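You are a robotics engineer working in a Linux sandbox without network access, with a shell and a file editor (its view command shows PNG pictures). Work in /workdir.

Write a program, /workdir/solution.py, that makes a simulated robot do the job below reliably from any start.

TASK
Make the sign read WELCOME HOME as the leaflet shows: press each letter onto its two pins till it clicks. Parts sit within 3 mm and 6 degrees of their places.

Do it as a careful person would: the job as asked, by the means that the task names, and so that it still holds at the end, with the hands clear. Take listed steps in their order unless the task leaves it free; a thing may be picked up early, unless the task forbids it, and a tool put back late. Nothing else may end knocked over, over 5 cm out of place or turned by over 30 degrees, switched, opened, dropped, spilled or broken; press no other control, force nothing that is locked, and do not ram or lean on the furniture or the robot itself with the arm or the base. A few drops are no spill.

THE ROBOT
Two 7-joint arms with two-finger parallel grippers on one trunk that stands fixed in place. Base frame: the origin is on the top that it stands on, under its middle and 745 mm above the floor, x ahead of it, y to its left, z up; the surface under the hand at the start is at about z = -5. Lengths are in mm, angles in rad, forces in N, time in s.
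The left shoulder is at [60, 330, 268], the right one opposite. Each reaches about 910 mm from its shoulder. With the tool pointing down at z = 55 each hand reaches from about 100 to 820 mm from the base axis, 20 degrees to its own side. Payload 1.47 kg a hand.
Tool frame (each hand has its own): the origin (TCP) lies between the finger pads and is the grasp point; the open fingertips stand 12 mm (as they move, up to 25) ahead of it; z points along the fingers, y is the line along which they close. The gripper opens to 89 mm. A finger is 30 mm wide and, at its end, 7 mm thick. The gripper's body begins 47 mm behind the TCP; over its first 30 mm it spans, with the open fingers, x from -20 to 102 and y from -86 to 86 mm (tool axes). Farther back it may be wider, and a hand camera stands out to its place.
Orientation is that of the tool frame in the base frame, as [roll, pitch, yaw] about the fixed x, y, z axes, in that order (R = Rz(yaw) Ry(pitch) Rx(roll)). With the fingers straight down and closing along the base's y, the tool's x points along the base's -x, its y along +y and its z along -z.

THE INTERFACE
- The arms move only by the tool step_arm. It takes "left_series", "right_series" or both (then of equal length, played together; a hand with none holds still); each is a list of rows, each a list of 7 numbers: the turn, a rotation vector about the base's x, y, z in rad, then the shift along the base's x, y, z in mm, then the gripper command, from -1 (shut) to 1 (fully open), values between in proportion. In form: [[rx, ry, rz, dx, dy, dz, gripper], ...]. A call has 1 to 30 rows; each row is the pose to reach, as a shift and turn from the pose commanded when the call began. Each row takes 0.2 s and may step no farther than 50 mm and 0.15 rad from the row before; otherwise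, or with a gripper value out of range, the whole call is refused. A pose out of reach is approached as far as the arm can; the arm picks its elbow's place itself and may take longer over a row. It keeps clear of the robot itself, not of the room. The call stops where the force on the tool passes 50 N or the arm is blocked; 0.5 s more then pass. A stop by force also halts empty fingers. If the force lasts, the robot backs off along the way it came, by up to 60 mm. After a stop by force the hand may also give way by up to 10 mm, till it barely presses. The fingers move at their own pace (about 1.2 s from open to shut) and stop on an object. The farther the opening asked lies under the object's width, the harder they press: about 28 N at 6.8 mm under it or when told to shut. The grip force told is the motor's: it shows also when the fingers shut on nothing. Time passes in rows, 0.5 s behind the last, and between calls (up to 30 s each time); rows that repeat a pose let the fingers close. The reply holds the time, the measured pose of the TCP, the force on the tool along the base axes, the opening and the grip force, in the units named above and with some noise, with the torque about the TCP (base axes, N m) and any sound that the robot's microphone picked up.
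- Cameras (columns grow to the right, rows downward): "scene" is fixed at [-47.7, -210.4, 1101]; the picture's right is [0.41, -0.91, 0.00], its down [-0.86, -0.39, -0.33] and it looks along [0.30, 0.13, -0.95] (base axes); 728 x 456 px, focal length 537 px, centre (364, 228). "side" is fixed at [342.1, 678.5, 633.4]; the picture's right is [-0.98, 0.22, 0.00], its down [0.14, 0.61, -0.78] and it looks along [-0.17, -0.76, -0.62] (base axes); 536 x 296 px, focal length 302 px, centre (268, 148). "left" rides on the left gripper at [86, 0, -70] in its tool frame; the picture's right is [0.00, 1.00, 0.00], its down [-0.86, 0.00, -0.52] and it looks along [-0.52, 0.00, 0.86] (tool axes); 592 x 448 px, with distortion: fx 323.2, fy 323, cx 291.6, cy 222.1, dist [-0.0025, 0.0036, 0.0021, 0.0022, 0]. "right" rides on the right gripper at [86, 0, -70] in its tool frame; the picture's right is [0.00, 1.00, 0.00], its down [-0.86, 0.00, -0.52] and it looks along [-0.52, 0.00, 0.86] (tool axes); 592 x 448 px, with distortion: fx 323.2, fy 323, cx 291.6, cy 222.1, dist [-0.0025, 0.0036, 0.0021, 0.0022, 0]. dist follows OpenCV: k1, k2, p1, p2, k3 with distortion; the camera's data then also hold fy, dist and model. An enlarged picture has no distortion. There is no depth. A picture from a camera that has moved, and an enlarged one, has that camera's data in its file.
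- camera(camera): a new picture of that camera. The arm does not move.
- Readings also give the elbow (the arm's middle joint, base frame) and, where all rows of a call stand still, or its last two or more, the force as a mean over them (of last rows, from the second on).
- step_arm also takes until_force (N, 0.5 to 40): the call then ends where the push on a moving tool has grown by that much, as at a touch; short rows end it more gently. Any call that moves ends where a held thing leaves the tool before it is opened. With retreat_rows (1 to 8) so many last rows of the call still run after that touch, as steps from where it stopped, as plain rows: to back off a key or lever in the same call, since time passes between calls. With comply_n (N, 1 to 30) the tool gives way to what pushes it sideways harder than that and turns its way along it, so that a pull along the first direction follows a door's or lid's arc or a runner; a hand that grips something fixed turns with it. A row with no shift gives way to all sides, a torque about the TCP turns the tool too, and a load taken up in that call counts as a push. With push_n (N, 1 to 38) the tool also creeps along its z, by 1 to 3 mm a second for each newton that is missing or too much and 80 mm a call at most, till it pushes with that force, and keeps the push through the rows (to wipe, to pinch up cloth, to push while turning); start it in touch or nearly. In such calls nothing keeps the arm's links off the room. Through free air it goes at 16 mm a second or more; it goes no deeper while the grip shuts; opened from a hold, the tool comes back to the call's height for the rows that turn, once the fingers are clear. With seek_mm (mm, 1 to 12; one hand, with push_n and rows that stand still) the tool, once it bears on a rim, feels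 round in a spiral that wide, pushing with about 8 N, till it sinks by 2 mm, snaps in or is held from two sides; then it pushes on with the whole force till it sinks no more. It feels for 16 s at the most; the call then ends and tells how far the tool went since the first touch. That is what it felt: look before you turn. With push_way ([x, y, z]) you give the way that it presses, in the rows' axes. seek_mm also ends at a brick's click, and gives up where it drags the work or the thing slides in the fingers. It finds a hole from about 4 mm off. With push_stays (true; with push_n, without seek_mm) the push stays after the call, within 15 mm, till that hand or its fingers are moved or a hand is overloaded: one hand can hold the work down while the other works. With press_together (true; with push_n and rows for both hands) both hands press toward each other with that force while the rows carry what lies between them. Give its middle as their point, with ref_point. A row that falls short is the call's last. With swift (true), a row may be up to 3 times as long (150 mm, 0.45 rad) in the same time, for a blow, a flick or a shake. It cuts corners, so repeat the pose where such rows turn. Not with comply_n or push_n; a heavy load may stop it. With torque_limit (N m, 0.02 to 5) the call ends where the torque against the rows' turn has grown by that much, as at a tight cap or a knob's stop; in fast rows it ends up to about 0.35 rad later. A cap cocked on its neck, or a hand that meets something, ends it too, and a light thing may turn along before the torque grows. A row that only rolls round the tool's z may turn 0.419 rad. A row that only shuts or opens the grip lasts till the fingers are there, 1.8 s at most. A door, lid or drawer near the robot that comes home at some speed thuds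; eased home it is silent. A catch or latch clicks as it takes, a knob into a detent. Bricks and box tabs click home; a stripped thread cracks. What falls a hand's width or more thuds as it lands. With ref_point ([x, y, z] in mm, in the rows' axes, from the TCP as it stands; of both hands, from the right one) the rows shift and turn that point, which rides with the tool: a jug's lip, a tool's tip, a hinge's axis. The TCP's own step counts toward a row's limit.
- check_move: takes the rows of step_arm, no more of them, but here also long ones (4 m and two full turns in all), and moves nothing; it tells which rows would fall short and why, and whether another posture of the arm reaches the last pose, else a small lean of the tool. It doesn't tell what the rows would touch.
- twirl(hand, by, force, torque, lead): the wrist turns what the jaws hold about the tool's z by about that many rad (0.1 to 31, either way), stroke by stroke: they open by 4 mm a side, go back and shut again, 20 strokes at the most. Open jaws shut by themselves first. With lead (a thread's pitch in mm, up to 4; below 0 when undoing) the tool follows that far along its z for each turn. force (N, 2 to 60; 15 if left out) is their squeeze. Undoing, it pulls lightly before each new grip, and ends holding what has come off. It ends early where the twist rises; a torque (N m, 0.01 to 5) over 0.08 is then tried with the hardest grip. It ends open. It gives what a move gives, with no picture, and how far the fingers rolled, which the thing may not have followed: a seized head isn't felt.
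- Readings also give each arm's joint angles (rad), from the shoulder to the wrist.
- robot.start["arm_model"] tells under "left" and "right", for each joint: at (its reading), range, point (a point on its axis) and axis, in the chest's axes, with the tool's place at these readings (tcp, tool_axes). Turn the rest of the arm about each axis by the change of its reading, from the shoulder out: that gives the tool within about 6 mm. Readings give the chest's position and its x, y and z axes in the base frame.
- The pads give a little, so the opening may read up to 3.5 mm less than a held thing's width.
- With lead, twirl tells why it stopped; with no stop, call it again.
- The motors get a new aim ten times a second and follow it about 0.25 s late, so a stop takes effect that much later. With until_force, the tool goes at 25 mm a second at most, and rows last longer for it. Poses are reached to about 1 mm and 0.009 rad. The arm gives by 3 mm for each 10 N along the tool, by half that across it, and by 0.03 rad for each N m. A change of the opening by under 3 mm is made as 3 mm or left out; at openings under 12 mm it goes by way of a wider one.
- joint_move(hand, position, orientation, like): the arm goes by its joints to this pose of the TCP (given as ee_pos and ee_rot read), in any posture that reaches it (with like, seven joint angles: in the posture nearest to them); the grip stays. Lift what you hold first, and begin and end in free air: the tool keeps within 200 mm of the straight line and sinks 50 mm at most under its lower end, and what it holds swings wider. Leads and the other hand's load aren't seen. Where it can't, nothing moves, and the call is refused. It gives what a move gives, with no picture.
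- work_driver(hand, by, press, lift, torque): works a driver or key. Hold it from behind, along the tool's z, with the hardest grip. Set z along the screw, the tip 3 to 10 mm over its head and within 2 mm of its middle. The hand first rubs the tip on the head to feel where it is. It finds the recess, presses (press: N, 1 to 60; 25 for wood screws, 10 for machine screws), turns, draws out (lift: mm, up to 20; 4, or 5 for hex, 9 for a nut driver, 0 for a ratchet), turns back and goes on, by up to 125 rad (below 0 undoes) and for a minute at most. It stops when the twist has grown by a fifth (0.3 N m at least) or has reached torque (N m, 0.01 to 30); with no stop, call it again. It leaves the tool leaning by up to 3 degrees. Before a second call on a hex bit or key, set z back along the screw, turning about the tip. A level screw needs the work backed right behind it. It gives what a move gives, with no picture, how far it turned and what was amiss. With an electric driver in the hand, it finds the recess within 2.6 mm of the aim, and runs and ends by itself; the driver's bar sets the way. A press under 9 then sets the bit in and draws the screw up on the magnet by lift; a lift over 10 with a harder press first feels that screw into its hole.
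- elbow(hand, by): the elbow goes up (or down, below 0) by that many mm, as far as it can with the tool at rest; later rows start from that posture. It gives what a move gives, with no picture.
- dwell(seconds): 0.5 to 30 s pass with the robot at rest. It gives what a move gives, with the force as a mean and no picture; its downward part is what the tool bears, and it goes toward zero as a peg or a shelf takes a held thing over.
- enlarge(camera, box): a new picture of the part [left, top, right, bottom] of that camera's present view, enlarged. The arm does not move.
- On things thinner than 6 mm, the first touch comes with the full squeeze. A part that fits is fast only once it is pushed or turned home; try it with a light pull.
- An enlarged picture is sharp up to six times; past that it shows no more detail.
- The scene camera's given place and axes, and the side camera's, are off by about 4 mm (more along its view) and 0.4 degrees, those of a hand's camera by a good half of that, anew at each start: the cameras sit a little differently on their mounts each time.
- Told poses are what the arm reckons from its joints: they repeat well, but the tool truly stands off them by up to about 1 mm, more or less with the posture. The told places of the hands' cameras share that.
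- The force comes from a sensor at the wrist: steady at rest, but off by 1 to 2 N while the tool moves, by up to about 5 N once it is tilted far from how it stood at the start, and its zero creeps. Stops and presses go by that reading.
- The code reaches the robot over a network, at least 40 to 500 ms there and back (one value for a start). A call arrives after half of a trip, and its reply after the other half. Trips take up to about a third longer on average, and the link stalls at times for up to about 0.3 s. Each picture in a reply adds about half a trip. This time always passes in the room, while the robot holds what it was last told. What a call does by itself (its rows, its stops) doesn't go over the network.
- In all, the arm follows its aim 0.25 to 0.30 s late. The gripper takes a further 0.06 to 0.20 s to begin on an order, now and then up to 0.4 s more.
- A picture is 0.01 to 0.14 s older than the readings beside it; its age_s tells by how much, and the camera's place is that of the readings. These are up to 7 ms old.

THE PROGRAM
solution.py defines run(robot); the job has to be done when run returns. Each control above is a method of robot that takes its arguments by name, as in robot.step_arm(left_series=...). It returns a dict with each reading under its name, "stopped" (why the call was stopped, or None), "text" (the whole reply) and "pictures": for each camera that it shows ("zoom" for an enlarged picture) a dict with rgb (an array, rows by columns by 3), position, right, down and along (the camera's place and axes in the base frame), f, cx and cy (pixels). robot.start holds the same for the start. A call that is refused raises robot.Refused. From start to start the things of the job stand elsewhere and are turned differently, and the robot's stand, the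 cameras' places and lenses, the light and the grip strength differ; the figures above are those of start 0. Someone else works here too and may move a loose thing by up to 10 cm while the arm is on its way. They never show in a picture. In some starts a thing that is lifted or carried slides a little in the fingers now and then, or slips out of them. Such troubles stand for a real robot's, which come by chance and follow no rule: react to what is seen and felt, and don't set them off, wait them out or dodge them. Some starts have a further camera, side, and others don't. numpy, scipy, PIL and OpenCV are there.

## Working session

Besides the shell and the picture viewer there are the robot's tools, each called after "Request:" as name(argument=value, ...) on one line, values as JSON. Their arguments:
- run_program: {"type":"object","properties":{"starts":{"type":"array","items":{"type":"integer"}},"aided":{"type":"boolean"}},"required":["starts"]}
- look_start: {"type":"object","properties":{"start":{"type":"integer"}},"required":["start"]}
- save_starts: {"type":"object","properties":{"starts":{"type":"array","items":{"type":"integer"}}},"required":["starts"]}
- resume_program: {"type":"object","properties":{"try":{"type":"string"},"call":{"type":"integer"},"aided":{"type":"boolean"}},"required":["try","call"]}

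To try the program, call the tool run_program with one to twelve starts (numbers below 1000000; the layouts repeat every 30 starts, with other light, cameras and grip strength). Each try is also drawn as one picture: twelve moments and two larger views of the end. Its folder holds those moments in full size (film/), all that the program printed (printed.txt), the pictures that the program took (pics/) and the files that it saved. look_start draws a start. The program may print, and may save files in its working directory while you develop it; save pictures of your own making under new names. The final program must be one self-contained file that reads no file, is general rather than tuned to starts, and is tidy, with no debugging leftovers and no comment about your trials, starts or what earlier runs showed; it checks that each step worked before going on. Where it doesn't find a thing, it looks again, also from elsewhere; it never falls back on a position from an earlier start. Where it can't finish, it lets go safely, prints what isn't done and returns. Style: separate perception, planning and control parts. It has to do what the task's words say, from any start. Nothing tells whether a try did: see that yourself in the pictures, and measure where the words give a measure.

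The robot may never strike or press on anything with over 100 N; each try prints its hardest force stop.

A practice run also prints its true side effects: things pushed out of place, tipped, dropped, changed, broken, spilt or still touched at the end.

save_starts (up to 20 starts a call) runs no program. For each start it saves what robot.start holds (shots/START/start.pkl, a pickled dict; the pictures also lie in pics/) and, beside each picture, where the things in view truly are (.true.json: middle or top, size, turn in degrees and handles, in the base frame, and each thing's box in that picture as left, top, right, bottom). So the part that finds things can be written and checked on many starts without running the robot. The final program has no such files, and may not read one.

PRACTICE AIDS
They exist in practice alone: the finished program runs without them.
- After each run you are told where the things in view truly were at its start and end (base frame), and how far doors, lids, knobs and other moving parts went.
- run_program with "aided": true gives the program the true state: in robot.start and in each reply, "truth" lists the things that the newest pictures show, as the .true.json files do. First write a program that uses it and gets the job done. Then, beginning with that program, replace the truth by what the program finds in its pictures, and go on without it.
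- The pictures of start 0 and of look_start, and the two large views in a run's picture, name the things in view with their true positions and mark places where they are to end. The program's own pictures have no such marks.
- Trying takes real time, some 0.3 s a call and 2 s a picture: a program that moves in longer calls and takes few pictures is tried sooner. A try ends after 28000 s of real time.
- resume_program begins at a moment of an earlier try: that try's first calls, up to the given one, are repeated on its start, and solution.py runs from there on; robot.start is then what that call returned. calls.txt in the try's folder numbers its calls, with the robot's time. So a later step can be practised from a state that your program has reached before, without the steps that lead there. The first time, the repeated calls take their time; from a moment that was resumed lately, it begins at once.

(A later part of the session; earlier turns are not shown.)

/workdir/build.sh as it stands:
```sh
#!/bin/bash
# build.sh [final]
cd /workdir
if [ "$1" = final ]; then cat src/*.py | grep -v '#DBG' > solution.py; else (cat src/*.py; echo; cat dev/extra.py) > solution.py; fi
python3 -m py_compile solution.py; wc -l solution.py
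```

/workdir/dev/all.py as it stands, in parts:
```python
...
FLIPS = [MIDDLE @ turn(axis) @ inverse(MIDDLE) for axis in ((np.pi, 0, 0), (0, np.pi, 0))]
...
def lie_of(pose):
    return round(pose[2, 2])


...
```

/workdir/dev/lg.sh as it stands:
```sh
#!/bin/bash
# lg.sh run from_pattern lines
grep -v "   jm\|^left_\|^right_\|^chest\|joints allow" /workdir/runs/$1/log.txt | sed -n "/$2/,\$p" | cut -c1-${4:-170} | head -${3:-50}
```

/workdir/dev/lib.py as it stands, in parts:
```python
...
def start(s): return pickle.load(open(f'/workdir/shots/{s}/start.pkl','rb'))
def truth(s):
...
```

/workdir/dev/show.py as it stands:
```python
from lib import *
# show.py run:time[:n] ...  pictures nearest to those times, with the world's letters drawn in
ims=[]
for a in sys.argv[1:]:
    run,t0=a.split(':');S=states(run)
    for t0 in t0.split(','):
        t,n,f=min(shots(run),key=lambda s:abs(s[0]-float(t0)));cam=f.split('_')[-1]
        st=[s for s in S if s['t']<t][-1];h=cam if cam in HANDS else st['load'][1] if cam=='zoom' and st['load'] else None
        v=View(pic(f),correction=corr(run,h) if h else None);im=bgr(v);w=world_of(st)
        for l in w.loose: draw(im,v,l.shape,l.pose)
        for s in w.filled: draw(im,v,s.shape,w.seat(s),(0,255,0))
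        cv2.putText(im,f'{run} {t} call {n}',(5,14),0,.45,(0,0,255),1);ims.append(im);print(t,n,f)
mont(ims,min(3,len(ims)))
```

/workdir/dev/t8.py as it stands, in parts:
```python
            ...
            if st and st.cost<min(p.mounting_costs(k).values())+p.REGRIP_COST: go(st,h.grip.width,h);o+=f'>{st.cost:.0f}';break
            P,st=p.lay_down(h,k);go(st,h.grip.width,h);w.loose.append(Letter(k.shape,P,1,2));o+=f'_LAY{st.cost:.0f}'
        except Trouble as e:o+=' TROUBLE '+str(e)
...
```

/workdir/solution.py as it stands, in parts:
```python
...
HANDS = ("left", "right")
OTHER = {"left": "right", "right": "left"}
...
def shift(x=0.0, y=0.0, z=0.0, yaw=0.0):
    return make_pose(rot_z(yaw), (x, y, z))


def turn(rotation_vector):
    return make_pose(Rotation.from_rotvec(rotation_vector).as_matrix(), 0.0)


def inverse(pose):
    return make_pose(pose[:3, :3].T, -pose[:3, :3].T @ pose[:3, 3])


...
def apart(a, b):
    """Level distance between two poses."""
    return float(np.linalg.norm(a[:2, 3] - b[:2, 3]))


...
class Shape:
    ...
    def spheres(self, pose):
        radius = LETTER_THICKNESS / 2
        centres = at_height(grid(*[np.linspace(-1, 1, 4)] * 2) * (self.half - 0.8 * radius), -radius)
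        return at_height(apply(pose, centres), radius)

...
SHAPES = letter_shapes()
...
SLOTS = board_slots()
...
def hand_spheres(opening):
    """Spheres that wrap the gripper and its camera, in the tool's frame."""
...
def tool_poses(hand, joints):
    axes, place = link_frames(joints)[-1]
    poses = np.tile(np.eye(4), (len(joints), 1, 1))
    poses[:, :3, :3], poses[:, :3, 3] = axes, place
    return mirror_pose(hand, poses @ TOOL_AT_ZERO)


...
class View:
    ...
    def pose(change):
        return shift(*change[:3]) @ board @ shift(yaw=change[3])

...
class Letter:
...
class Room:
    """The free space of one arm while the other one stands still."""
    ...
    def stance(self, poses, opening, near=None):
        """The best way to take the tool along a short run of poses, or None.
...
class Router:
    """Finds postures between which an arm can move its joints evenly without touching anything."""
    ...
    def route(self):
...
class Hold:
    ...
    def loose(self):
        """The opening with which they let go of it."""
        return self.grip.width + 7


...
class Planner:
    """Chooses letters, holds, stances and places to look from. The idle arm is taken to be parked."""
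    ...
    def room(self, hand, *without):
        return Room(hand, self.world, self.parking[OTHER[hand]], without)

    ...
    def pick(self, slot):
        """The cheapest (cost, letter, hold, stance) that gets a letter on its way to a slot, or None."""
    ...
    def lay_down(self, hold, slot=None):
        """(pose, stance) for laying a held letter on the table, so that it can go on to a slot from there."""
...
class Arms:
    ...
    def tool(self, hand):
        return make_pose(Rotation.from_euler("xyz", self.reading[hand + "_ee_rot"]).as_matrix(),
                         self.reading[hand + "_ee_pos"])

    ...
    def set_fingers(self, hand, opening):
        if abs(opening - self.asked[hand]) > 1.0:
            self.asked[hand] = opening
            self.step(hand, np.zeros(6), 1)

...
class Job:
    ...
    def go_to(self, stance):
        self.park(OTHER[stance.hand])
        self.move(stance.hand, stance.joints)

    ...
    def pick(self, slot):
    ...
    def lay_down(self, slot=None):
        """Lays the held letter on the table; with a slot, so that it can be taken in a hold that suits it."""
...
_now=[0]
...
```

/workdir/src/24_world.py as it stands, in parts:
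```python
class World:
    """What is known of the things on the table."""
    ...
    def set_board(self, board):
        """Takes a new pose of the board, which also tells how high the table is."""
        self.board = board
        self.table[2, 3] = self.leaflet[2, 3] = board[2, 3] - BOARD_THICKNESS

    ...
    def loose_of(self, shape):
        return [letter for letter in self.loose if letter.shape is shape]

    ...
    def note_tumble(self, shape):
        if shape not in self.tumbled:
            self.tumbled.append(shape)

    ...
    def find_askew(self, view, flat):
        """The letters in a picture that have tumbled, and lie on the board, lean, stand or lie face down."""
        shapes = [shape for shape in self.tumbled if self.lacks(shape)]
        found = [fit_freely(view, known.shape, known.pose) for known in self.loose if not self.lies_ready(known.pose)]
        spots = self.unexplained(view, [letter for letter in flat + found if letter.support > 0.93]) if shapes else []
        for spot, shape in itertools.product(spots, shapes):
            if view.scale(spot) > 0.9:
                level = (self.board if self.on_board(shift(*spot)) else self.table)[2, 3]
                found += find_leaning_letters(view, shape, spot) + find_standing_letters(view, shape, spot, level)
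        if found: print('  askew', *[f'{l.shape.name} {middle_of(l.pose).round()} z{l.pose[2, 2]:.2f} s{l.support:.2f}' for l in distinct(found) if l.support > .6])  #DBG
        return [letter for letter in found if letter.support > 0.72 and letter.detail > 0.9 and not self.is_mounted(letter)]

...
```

View /workdir/dev/m.png

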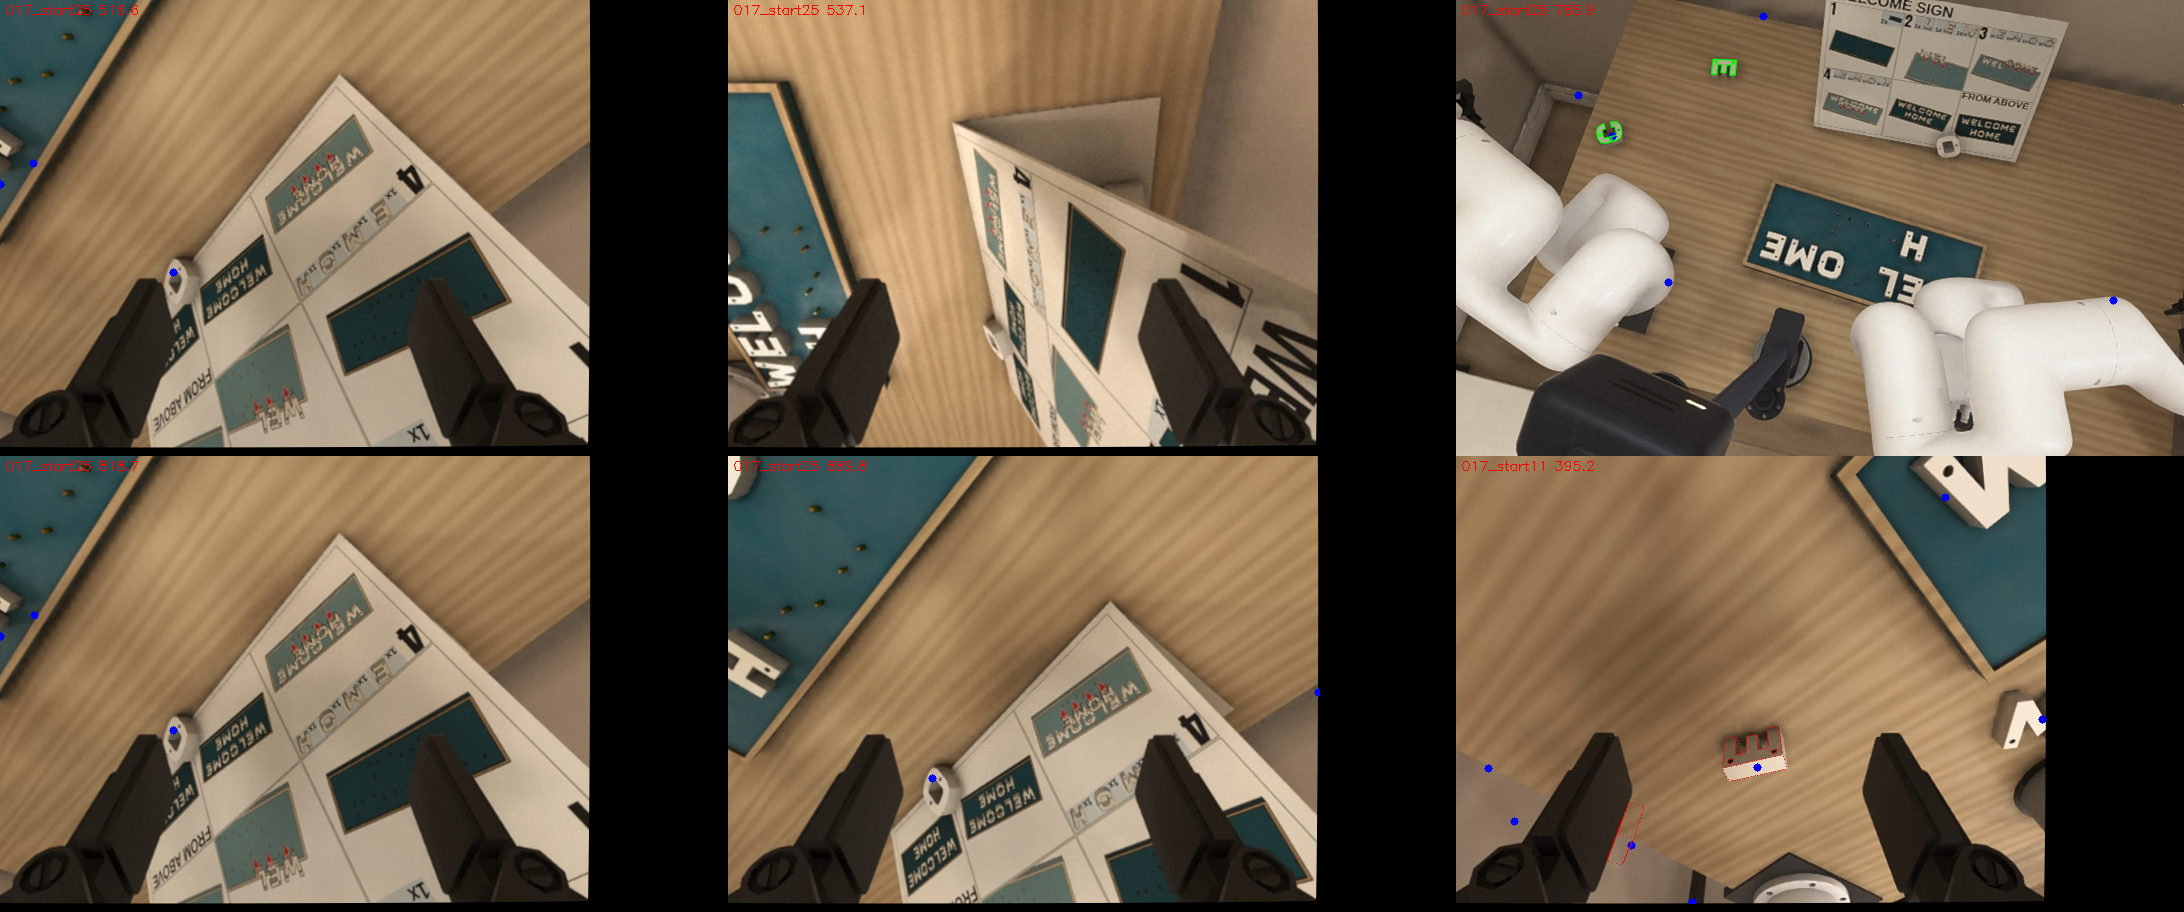

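```bash
cd /workdir/dev && sed -i 's/letter.support > 0.72 and/letter.support > 0.76 and/' ../src/24_world.py && cat > drop.py <<'E'

# test hooks: start-dependent deliberate drops and mislabelled letters
_mount,_fill=Job.mount,Job.fill;_done=set();_rng=[None]
def _R(job):
    if _rng[0] is None: _rng[0]=np.random.default_rng(int(abs(job.world.board[0,3])*1000))
    return _rng[0]
_plan={}
def _fill2(self,slot):
    if slot not in _plan:
        _plan[slot]='flip' if slot.shape.reversible and _R(self).random()<.25 and self.world.loose_of(slot.shape) else 'drop'
        if _plan[slot]=='flip':
            l=self.world.loose_of(slot.shape)[0];l.pose=l.pose@slot.shape.look_alikes[-1];self.world.note_tumble(slot.shape);print(' TEST flip')
    _fill(self,slot)
def _mount2(self,slot,stance):
    if _plan[slot]=='drop' and slot not in _done:
        _done.add(slot);a=self.arms;h=stance.hand;r=_R(self);T=a.tool(h)
        for _ in range(60):
            f=r.uniform(0,.9);P=shift(*(f*(stance.poses[0]-T)[:2,3]),25)@T@shift(yaw=r.uniform(-1.5,1.5))@turn((r.uniform(-.3,.3),-r.uniform(.6,1.35),0))
            st=self.planner.room(h).stance([P],80.)
            if st and st.cost<7:
                self.go_to(st);l,a.load=a.load,None;a.set_fingers(h,80.);a.load=l;print(' TEST drop',P[:3,3]);a.set_fingers(h,0.);break
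    _mount(self,slot,stance)
Job.mount,Job.fill=_mount2,_fill2
_print=print
def print(*a):
    if 'slipped' in str(a[0]): _b.print(*a,_now[0],file=_log,flush=True)
    else: _print(*a)
E
cd .. && ./build.sh && cat dev/drop.py >> solution.py && python -m py_compile solution.py && cd dev && sed -i 's/w.loose.append(Letter(k.shape,P,1,2))/w.loose.append(Letter(k.shape,P@h.rest,1,2))/' t8.py && cat > t28.py <<'E'
from lib import *
TT=pickle.load(open('tables.pkl','rb'))
for s in map(int,sys.argv[1:]):
    t=truth(s);d=start(s);w=World(TT[s].copy(),t['leaflet'],t['board']);w.set_board(t['board']);w.unseen[:]=False
    w.loose=[Letter(SHAPES[n],P,1,2) for n,P in t['letters']];Q={h:np.array(d[h+'_joint angles']) for h in HANDS};p=Planner(w,Q)
    def move(h,q,op,load=None):
        if abs(Q[h]-q).max()<.02:return ''
        r=hand_spheres(op)
        if load:r=np.r_[r,load.shape.spheres(inverse(load.tool))]
        try: R=[Q[h]]+Router(Room(h,w,Q[OTHER[h]]),r,Q[h],q,bool(load)).route()
        except Trouble: Q[h]=q;return 'NOROUTE'
        Q[h]=q;z=tool_poses(h,np.array(R))[:,2,3].max();return f'z{z:.0f}' if load and z>130 else ''
    def go(st,op,load=None): move(OTHER[st.hand],p.parking[OTHER[st.hand]],60);return move(st.hand,st.joints,op,load)
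    for k in SLOTS[:6]+SLOTS[7:8]:
        l=w.loose_of(k.shape)[0];l.pose=l.pose@FLIPS[0];o=k.shape.name;t0=time.time()
        for it in range(6):
            pl=p.pick(k)
            if not pl: o+=' NONE';break
            c,l,h,st=pl;o+=f' [{lie_of(l.pose)}]{h.hand[0]}{st.cost:.0f}/h{h.cost:.1f}'+go(st,h.wide);w.loose.remove(l)
            if lie_of(l.pose)==1:break
            P,st=p.lay_down(h,k);o+=f'>{st.cost:.0f} d{apart(P,l.pose):.0f}'+go(st,h.grip.width,h);w.loose.append(Letter(k.shape,P@h.rest,1,2))
        w.filled.append(k);print(s,o,f'{time.time()-t0:.0f}s',flush=True)
E
python t28.py 0 2
```

```text
2280 solution.py
0 W [-1]r1/h3.0>1 d647 [0]r0/h0.0>1 d637z133 [1]r0/h0.0 7s
0 E [-1]l4/h0.8>2 d67 [0]r1/h0.0>3 d230 [1]l0/h0.0 7s
0 L [-1]r3/h0.8>1 d548z177 [0]l0/h0.0>1 d26 [1]l0/h0.0 6s
0 C [-1]l1/h0.8>1 d120 [0]r0/h0.0>3 d59 [1]l0/h0.0 6s
0 O [-1]r5/h1.8>3 d548z188 [0]r0/h0.0>3 d116 [1]l0/h0.0 9s
0 M [-1]r3/h0.0>1 d267 [0]l1/h0.0>2 d8 [1]l0/h1.0 8s
0 H [-1]l3/h0.8>3 d54 [0]r0/h0.0>1 d8 [1]r0/h0.0 8s
2 W [-1]r7/h7.2>0 d736z292 [-1]l2/h1.0>1 d283 [0]r0/h0.0>0 d465 [1]r0/h0.0 14s
2 E [-1]l3/h0.0>1 d413 [0]r0/h0.0>2 d583 [1]r0/h0.0 10s
2 L [-1]r2/h0.8>0 d305 [0]l0/h0.0>2 d61 [1]l0/h0.0 4s
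2 C [-1]l3/h1.8>3 d372 [0]l1/h0.0>2 d412z162 [1]r0/h0.0 5s
2 O [-1]r3/h0.0>1 d403 [0]l0/h0.0>2 d22 [1]l0/h0.0 6s
2 M [-1]r3/h1.0>0 d168 [0]l0/h0.0>1 d22 [1]l0/h0.7 6s
2 H [-1]l2/h0.8>1 d423 [0]l2/h0.0>2 d69 [1]r0/h0.0 7s
```

Request:
run_program(starts=[0,4,8,10])

```text
start 0: the program ran to its end; ended at 2930 s after 1489 calls; force stops 0; side effects: none; picture: runs/018_start0/film.png
truly, at the start (base frame, mm): sign board middle [255.0, -132.0, 8.0], turned -99.0 degrees; wooden w letter middle [108.0, -456.0, 3.0], turned -4.0 degrees; wooden e letter middle [95.0, 129.0, 3.0], turned -120.0 degrees; wooden l letter middle [314.0, -415.0, 3.0], turned 153.0 degrees; wooden c letter middle [459.0, 63.0, 3.0], turned 61.0 degrees; wooden o letter middle [10.0, -238.0, 3.0], turned -136.0 degrees; wooden m letter middle [223.0, 164.0, 3.0], turned 166.0 degrees; wooden e letter middle [183.0, -525.0, 3.0], turned -116.0 degrees; wooden h letter middle [308.0, 220.0, 3.0], turned 116.0 degrees; wooden o letter middle [410.0, 273.0, 3.0], turned -96.0 degrees; wooden m letter middle [153.0, -608.0, 3.0], turned -175.0 degrees; wooden e letter middle [486.0, 168.0, 3.0], turned -72.0 degrees; sign leaflet middle [495.0, -215.0, 128.0], turned -93.0 degrees
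truly, at the end (base frame, mm): sign board middle [255.0, -132.0, 8.0], turned -99.0 degrees; wooden w letter middle [321.0, 21.0, 19.0], turned -99.0 degrees; wooden e letter middle [271.0, -308.0, 19.0], turned -98.0 degrees; wooden l letter middle [305.0, -86.0, 19.0], turned -99.0 degrees; wooden c letter middle [297.0, -137.0, 19.0], turned -99.0 degrees; wooden o letter middle [218.0, -97.0, 19.0], turned -99.0 degrees; wooden m letter middle [279.0, -253.0, 19.0], turned -98.0 degrees; wooden e letter middle [201.0, -211.0, 19.0], turned -99.0 degrees; wooden h letter middle [226.0, -42.0, 19.0], turned 82.0 degrees; wooden o letter middle [288.0, -194.0, 19.0], turned 81.0 degrees; wooden m letter middle [209.0, -156.0, 19.0], turned -99.0 degrees; wooden e letter middle [312.0, -38.0, 19.0], turned -99.0 degrees
E (2w): it does not click, so it may have landed face down. 345.0
C (4w): it does not show from over it. 725.4
O (5w): it does not click, so it may have landed face down. 1136.9
O (5w): the arm does not take the posture asked. 1182.7
O (5w): the arm does not take the posture asked. 1182.7
M (6w): it does not click, so it may have landed face down. 1491.6
O (2h): it does not click, so it may have landed face down. 1949.9
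M (3h): it does not click, so it may have landed face down. 2282.4
E (4h): it does not click, so it may have landed face down. 2733.4
RESULT 11 11 2924.6
The sign reads WELCOME HOME.
real 3531 cpu 481

start 4: the program ran to its end; ended at 1642 s after 846 calls; force stops 0; side effects: none; picture: runs/018_start4/film.png
truly, at the start (base frame, mm): sign board middle [337.0, -90.0, 8.0], turned -89.0 degrees; wooden w letter middle [436.0, -373.0, 3.0], turned -95.0 degrees; wooden e letter middle [191.0, 190.0, 3.0], turned -116.0 degrees; wooden l letter middle [479.0, -271.0, 3.0], turned 26.0 degrees; wooden c letter middle [355.0, 244.0, 3.0], turned 32.0 degrees; wooden o letter middle [330.0, -439.0, 3.0], turned 100.0 degrees; wooden m letter middle [176.0, 35.0, 3.0], turned 134.0 degrees; wooden e letter middle [564.0, -370.0, 3.0], turned -22.0 degrees; wooden h letter middle [473.0, 239.0, 3.0], turned -17.0 degrees; wooden o letter middle [97.0, 210.0, 3.0], turned 117.0 degrees; wooden m letter middle [320.0, -579.0, 3.0], turned -88.0 degrees; wooden e letter middle [189.0, 269.0, 3.0], turned -54.0 degrees; sign leaflet middle [621.0, -74.0, 127.0], turned -89.0 degrees
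truly, at the end (base frame, mm): sign board middle [337.0, -87.0, 8.0], turned -89.0 degrees; wooden w letter middle [376.0, 74.0, 19.0], turned -89.0 degrees; wooden e letter middle [382.0, -259.0, 19.0], turned -89.0 degrees; wooden l letter middle [378.0, -34.0, 19.0], turned -89.0 degrees; wooden c letter middle [379.0, -86.0, 19.0], turned -89.0 degrees; wooden o letter middle [380.0, -143.0, 19.0], turned 91.0 degrees; wooden m letter middle [381.0, -203.0, 19.0], turned -89.0 degrees; wooden e letter middle [377.0, 14.0, 19.0], turned -89.0 degrees; wooden h letter middle [293.0, -4.0, 19.0], turned -89.0 degrees; wooden o letter middle [294.0, -59.0, 19.0], turned 90.0 degrees; wooden m letter middle [295.0, -119.0, 19.0], turned -89.0 degrees; wooden e letter middle [296.0, -175.0, 19.0], turned -89.0 degrees
E (2w): it does not click, so it may have landed face down. 231.5
M (3h): it does not click, so it may have landed face down. 1207.5
E (4h): it does not click, so it may have landed face down. 1491.0
RESULT 11 11 1637.8
The sign reads WELCOME HOME.
real 2104 cpu 203

start 8: the program ran to its end; ended at 2428 s after 1099 calls; force stops 0; side effects: none; picture: runs/018_start8/film.png
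truly, at the start (base frame, mm): sign board middle [345.0, -158.0, 9.0], turned 82.0 degrees; wooden w letter middle [86.0, -216.0, 4.0], turned 3.0 degrees; wooden e letter middle [158.0, -66.0, 4.0], turned 16.0 degrees; wooden l letter middle [212.0, -467.0, 4.0], turned -35.0 degrees; wooden c letter middle [328.0, 242.0, 4.0], turned 86.0 degrees; wooden o letter middle [77.0, -513.0, 4.0], turned -141.0 degrees; wooden m letter middle [506.0, 304.0, 4.0], turned -127.0 degrees; wooden e letter middle [464.0, -465.0, 4.0], turned -91.0 degrees; wooden h letter middle [421.0, 131.0, 4.0], turned -127.0 degrees; wooden o letter middle [485.0, 196.0, 4.0], turned 85.0 degrees; wooden m letter middle [284.0, -549.0, 4.0], turned 59.0 degrees; wooden e letter middle [197.0, 143.0, 4.0], turned 48.0 degrees; sign leaflet middle [576.0, -171.0, 129.0], turned -95.0 degrees
truly, at the end (base frame, mm): sign board middle [345.0, -157.0, 9.0], turned 82.0 degrees; wooden w letter middle [280.0, -311.0, 20.0], turned 82.0 degrees; wooden e letter middle [289.0, -251.0, 20.0], turned 82.0 degrees; wooden l letter middle [296.0, -204.0, 20.0], turned 82.0 degrees; wooden c letter middle [303.0, -152.0, 20.0], turned 82.0 degrees; wooden o letter middle [311.0, -96.0, 20.0], turned 82.0 degrees; wooden m letter middle [319.0, -37.0, 20.0], turned 82.0 degrees; wooden e letter middle [327.0, 19.0, 20.0], turned 82.0 degrees; wooden h letter middle [374.0, -247.0, 20.0], turned -98.0 degrees; wooden o letter middle [382.0, -192.0, 20.0], turned 82.0 degrees; wooden m letter middle [391.0, -133.0, 20.0], turned 82.0 degrees; wooden e letter middle [398.0, -78.0, 20.0], turned 82.0 degrees
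W (1w): it does not click, so it may have landed face down. 201.6
E (2w): it does not click, so it may have landed face down. 526.2
E (2w): it does not click, so it may have landed face down. 637.9
O (5w): it does not click, so it may have landed face down. 1356.2
E (7w): it does not click, so it may have landed face down. 1808.0
RESULT 11 11 2424.6
The sign reads WELCOME HOME.
real 2787 cpu 284

start 10: the program ran to its end; ended at 1401 s after 697 calls; force stops 0; side effects: none; picture: runs/018_start10/film.png
truly, at the start (base frame, mm): sign board middle [328.0, 56.0, 5.0], turned -84.0 degrees; wooden w letter middle [109.0, -139.0, 0.0], turned 41.0 degrees; wooden e letter middle [168.0, 51.0, 0.0], turned 170.0 degrees; wooden l letter middle [372.0, -254.0, 0.0], turned 97.0 degrees; wooden c letter middle [473.0, 363.0, 0.0], turned -33.0 degrees; wooden o letter middle [193.0, -314.0, 0.0], turned -72.0 degrees; wooden m letter middle [220.0, 400.0, 0.0], turned 15.0 degrees; wooden e letter middle [155.0, -236.0, 0.0], turned -36.0 degrees; wooden h letter middle [232.0, 318.0, 0.0], turned 143.0 degrees; wooden o letter middle [567.0, 442.0, 0.0], turned 10.0 degrees; wooden m letter middle [286.0, -358.0, 0.0], turned 166.0 degrees; wooden e letter middle [240.0, 484.0, 0.0], turned -178.0 degrees; sign leaflet middle [606.0, -33.0, 125.0], turned -84.0 degrees
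truly, at the end (base frame, mm): sign board middle [328.0, 56.0, 5.0], turned -84.0 degrees; wooden w letter middle [353.0, 221.0, 16.0], turned -84.0 degrees; wooden e letter middle [359.0, 161.0, 16.0], turned -84.0 degrees; wooden l letter middle [364.0, 113.0, 16.0], turned -84.0 degrees; wooden c letter middle [370.0, 62.0, 16.0], turned -84.0 degrees; wooden o letter middle [95.0, 24.0, 14.0], turned -14.0 degrees; wooden m letter middle [382.0, -55.0, 16.0], turned -84.0 degrees; wooden e letter middle [295.0, -34.0, 16.0], turned -84.0 degrees; wooden h letter middle [277.0, 136.0, 16.0], turned -84.0 degrees; wooden o letter middle [376.0, 5.0, 16.0], turned 96.0 degrees; wooden m letter middle [289.0, 22.0, 16.0], turned -84.0 degrees; wooden e letter middle [388.0, -110.0, 16.0], turned -84.0 degrees
O (2h): the fingers cannot get round it. 953.4
M (3h): it does not click, so it may have landed face down. 1070.2
RESULT 10 10 1358.7
O (2h): it does not show from over it. 1376.6
O (2h): the fingers cannot get round it. 1376.6
RESULT 10 10 1395.7
Not clicked on: O (letter 2 of HOME) (no further try is left).
real 1794 cpu 230
```

```bash
cd /workdir && dev/lg.sh 018_start10 "SLOT O 9" 12; dev/lg.sh 018_start10 "RESULT" 10; echo; grep -h "REFUSED" runs/018_start*/log.txt | cut -c1-110 | sort | uniq -c | sort -rn | head -4; grep -B5 -m1 REFUSED runs/018_start0/log.txt | cut -c1-140; echo; grep -v "   jm" runs/018_start0/log.txt | grep -B7 -A4 "does not show from" | cut -c1-140; echo; dev/lg.sh 018_start8 "526.2" 9; cat runs/018_start*/log.txt | grep -A12 "TEST drop" | grep -A10 slipped | grep -m100 "askew\|slipped" | grep -A1 slipped | grep askew | cut -c1-60 | awk '{print $2,$(NF-1),$NF}' | tr '\n' ';'
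```

```text
RESULT 10 10 1358.7
SLOT O 1358.7
 pick [103.12  22.33  13.71] -92 left 4 lie 0 lean 0.5 play 24.0 cost -37.4 5.6
  askew O [94. 24. 14.] z-0.01 s0.87
  seen [101.99  21.71  14.01] 0.81 1.564
O (2h): it does not show from over it. 1376.6
O (2h): the fingers cannot get round it. 1376.6
  mounted W 0.99 [0.19 0.89 1.12] 0.003
  mounted E 1.0 [-0.25  0.58  2.03] 0.002
  mounted L 1.0 [0.47 1.13 0.88] 0.01

      5   REFUSED [-0.18  0.5   0.19  2.    0.55  1.41 -2.65] [0.19 0.52 0.02 1.82 0.53 1.22 0.7 ] 0.33641314500214065
      5   REFUSED [-0.18  0.5   0.19  2.    0.55  1.41 -2.65] [-0.19  0.57  0.46  1.84  0.31  1.15  0.85] 0.3223519204
      4   REFUSED [0.32 0.42 0.02 1.94 0.17 1.32 0.26] [-0.22  0.58  0.19  1.91  0.54  1.5  -2.65] 0.36372093870506844
      4   REFUSED [-0.23  0.64  0.62  1.9   0.    1.58 -2.69] [0.36 0.23 0.01 2.2  0.22 1.31 0.25] 0.3988144258546317 
   jm left [426. 159.  78.] [0.32 0.4  0.02 1.96 0.18 1.3  0.25] off 2.0 dq 0.72 t 383.8
  askew E [388. 158.   4.] z-1.00 s1.00
  seen [387.75 158.16  -4.35] 1.0 0.009
  grip 0.6 27.5 F [0.0, -0.7, -0.1] off [0.44 0.07 0.22]
 lay [387.47 158.77  -4.23] 2.1
  REFUSED [0.32 0.42 0.02 1.94 0.17 1.32 0.26] [-0.22  0.58  0.19  1.91  0.54  1.5  -2.65] 0.36372093870506844 the robot refused a move: it 

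 search C 311 [ 357.9 -169.9   11. ]
  askew C [   9. -235.    4.] z1.00 s0.78 C [396. -39.  22.] z-0.00 s0.75
 pick [   8.96 -235.28   11.88] -136 right 1 lie 1 lean 0.5 play 14.0 cost 11.9 2.0
 search C 277 [ -27.53 -436.44   11.  ]
  askew C [ -19. -388.   21.] z0.07 s0.81
 pick [ -19.19 -380.1    21.75] -2 right 4 lie 0 lean 0.8 play 11.0 cost -40.6 3.4
  askew
C (4w): it does not show from over it. 725.4
 search C 211 [ 382.41 -232.35   11.  ]
  askew C [395. -45.  18.] z-0.00 s0.63
 search C 208 [75.23 36.25 11.  ]
  askew

E (2w): it does not click, so it may have landed face down. 526.2
 pick [ 288.55 -251.75   12.1 ] 82 left 0 lie -1 lean 0.0 play 14.0 cost -39.9 0.1
  askew E [ 289. -253.   20.] z-1.00 s1.00
  seen [ 289.1  -253.12   11.87] 1.0 0.005
  grip 0.6 26.9 F [-0.7, 0.1, 0.2] off [-0.27  0.16 -0.48]
 lay [178.03 -76.37  -3.9 ] 0.1
  STOP 543.6 stopped (left hand): the held thing left the tool; the commanded pose is now the measured one
Trouble with E (letter 2 of WELCOME): it slipped out of the fingers. 543.6
  askew E [ 289. -252.   22.] z1.00 s1.00
W z0.86 s0.99;E z0.04 s0.83;L -563. 3;C z0.00 s0.75;   askew askew;H z1.00 s1.00;O z0.10 s0.68;   askew askew;E z1.00 s0.99;   askew askew;E 10.] z0;L 15.] z0;   askew askew;O z0.00 s0.64;   askew askew;E z1.00 s0.97;H z1.00 s1.00;O z-0.00 s0.75;   askew askew;E z0.71 s1.00;E z-0.00 s0.78;L -171. 1;   askew askew;O z0.99 s0.98;M z0.97 s0.97;E z0.88 s0.92;   askew askew;   askew askew;M z-0.00 s0.80;E z-0.01 s0.82;   askew askew;C z-0.08 s0.74;M z0.90 s1.00;E 327. -482.;H z1.00 s1.00;O z1.00 s1.00;M z0.93 s0.93;E z1.00 s0.99;
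```

```bash
cd /workdir && grep -h "REFUSED" runs/018_start*/log.txt | sed 's/.*refused a move//' | sort | uniq -c; grep -h -A7 -m1 REFUSED runs/018_start0/log.txt | cut -c1-130; cd dev; python t20.py 018_start0 | head -8;  python show.py 018_start0:384,712,725 018_start10:953,1376; grep -h "askew" ../runs/018_start*/log.txt | grep -o "z-\?0\.[0-4][0-9] s[0-9.]*" | cut -d s -f2 | sort | uniq -c | awk '{printf "%s:%s ",$2,$1}'
```

```text
     30 : it found no way there; nothing moved
  REFUSED [0.32 0.42 0.02 1.94 0.17 1.32 0.26] [-0.22  0.58  0.19  1.91  0.54  1.5  -2.65] 0.36372093870506844 the robot refused a
  REFUSED [0.32 0.42 0.02 1.94 0.17 1.32 0.26] [-0.22  0.58  0.19  1.91  0.54  1.5  -2.65] 0.36372093870506844 the robot refused a
  REFUSED [0.32 0.42 0.02 1.94 0.17 1.32 0.26] [-0.22  0.58  0.19  1.91  0.54  1.5  -2.65] 0.36372093870506844 the robot refused a
  REFUSED [0.32 0.42 0.02 1.94 0.17 1.32 0.26] [-0.22  0.58  0.19  1.91  0.54  1.5  -2.65] 0.36372093870506844 the robot refused a
   jm left [424. 184.  69.] [ 0.05  0.5   0.11  1.93  0.35  1.41 -1.2 ] off 3.0 dq 1.45 t 399.5
   jm left [435. 206.  77.] [-0.22  0.58  0.19  1.91  0.54  1.5  -2.65] off 2.0 dq 1.45 t 402.0
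  held 0.96 [ 0.75 -0.25  1.76] [ 0.05 -0.52 -0.37] w 50.0
 pick [381.81 153.11  13.47] -120 right 5 lie 0 lean 0.0 play 24.0 cost -46.0 0.0
refus _start0 [-0.22  0.58  0.19  1.91  0.54  1.5  -2.65] 0.0 l29-l50 197 z379 | l24-hand[ 92.   0. -83.] 289 z198 | l16-l50 302 z379
refus _start0 [0.19 0.52 0.02 1.82 0.53 1.22 0.7 ] 0.0 l29-l50 204 z416 | l14-l50 318 z416 | l29-l60 325 z305
refus _start0 [-0.19  0.57  0.46  1.84  0.31  1.15  0.85] 0.0 l29-l50 203 z408 | l16-l50 308 z408 | l24-l60 324 z295
refus _start0 [-0.48  0.69  0.8   1.84  0.07  1.11  1.02] 0.0 l29-l50 204 z395 | l16-l50 303 z395 | l24-l62 303 z313
refus _start0 [ 0.66 -0.35 -0.03  2.87  0.19  0.78 -2.5 ] 63.4 l27-l50 92 z450 | l14-l55 116 z362 | l14-l60 126 z325
refus _start0 [0.36 0.23 0.01 2.2  0.22 1.31 0.25] 0.0 l29-l50 173 z446 | l14-l50 259 z446 | base2-hand[-12.   4.  21.] 259 z80
refus _start0 [ 1.27  0.42  0.01  2.52  0.61 -0.68 -1.73] 0.0 l29-l50 139 z341 | l14-l54 183 z266 | base4-l56 199 z212
('l14-hand[ -44.   -8. -100.] 32 z304', array([-2.64, -1.41, -0.08,  2.96, -0.08,  1.59, -0.15, 88.9 ]))
385.0 189 /workdir/runs/018_start0/pics/226_left
713.3 338 /workdir/runs/018_start0/pics/390_right
725.5 341 /workdir/runs/018_start0/pics/393_right
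953.5 477 /workdir/runs/018_start10/pics/532_left
1376.7 683 /workdir/runs/018_start10/pics/747_left
0.63:1 0.64:3 0.67:2 0.68:1 0.74:4 0.75:3 0.77:2 0.78:1 0.79:1 0.80:2 0.81:2 0.82:1 0.83:2 0.84:3 0.86:2 0.87:1 0.88:1 0.89:3 0.92:3 0.94:2 0.95:2 0.96:2 0.97:3 0.98:2 0.99:2 1.00:4 
```

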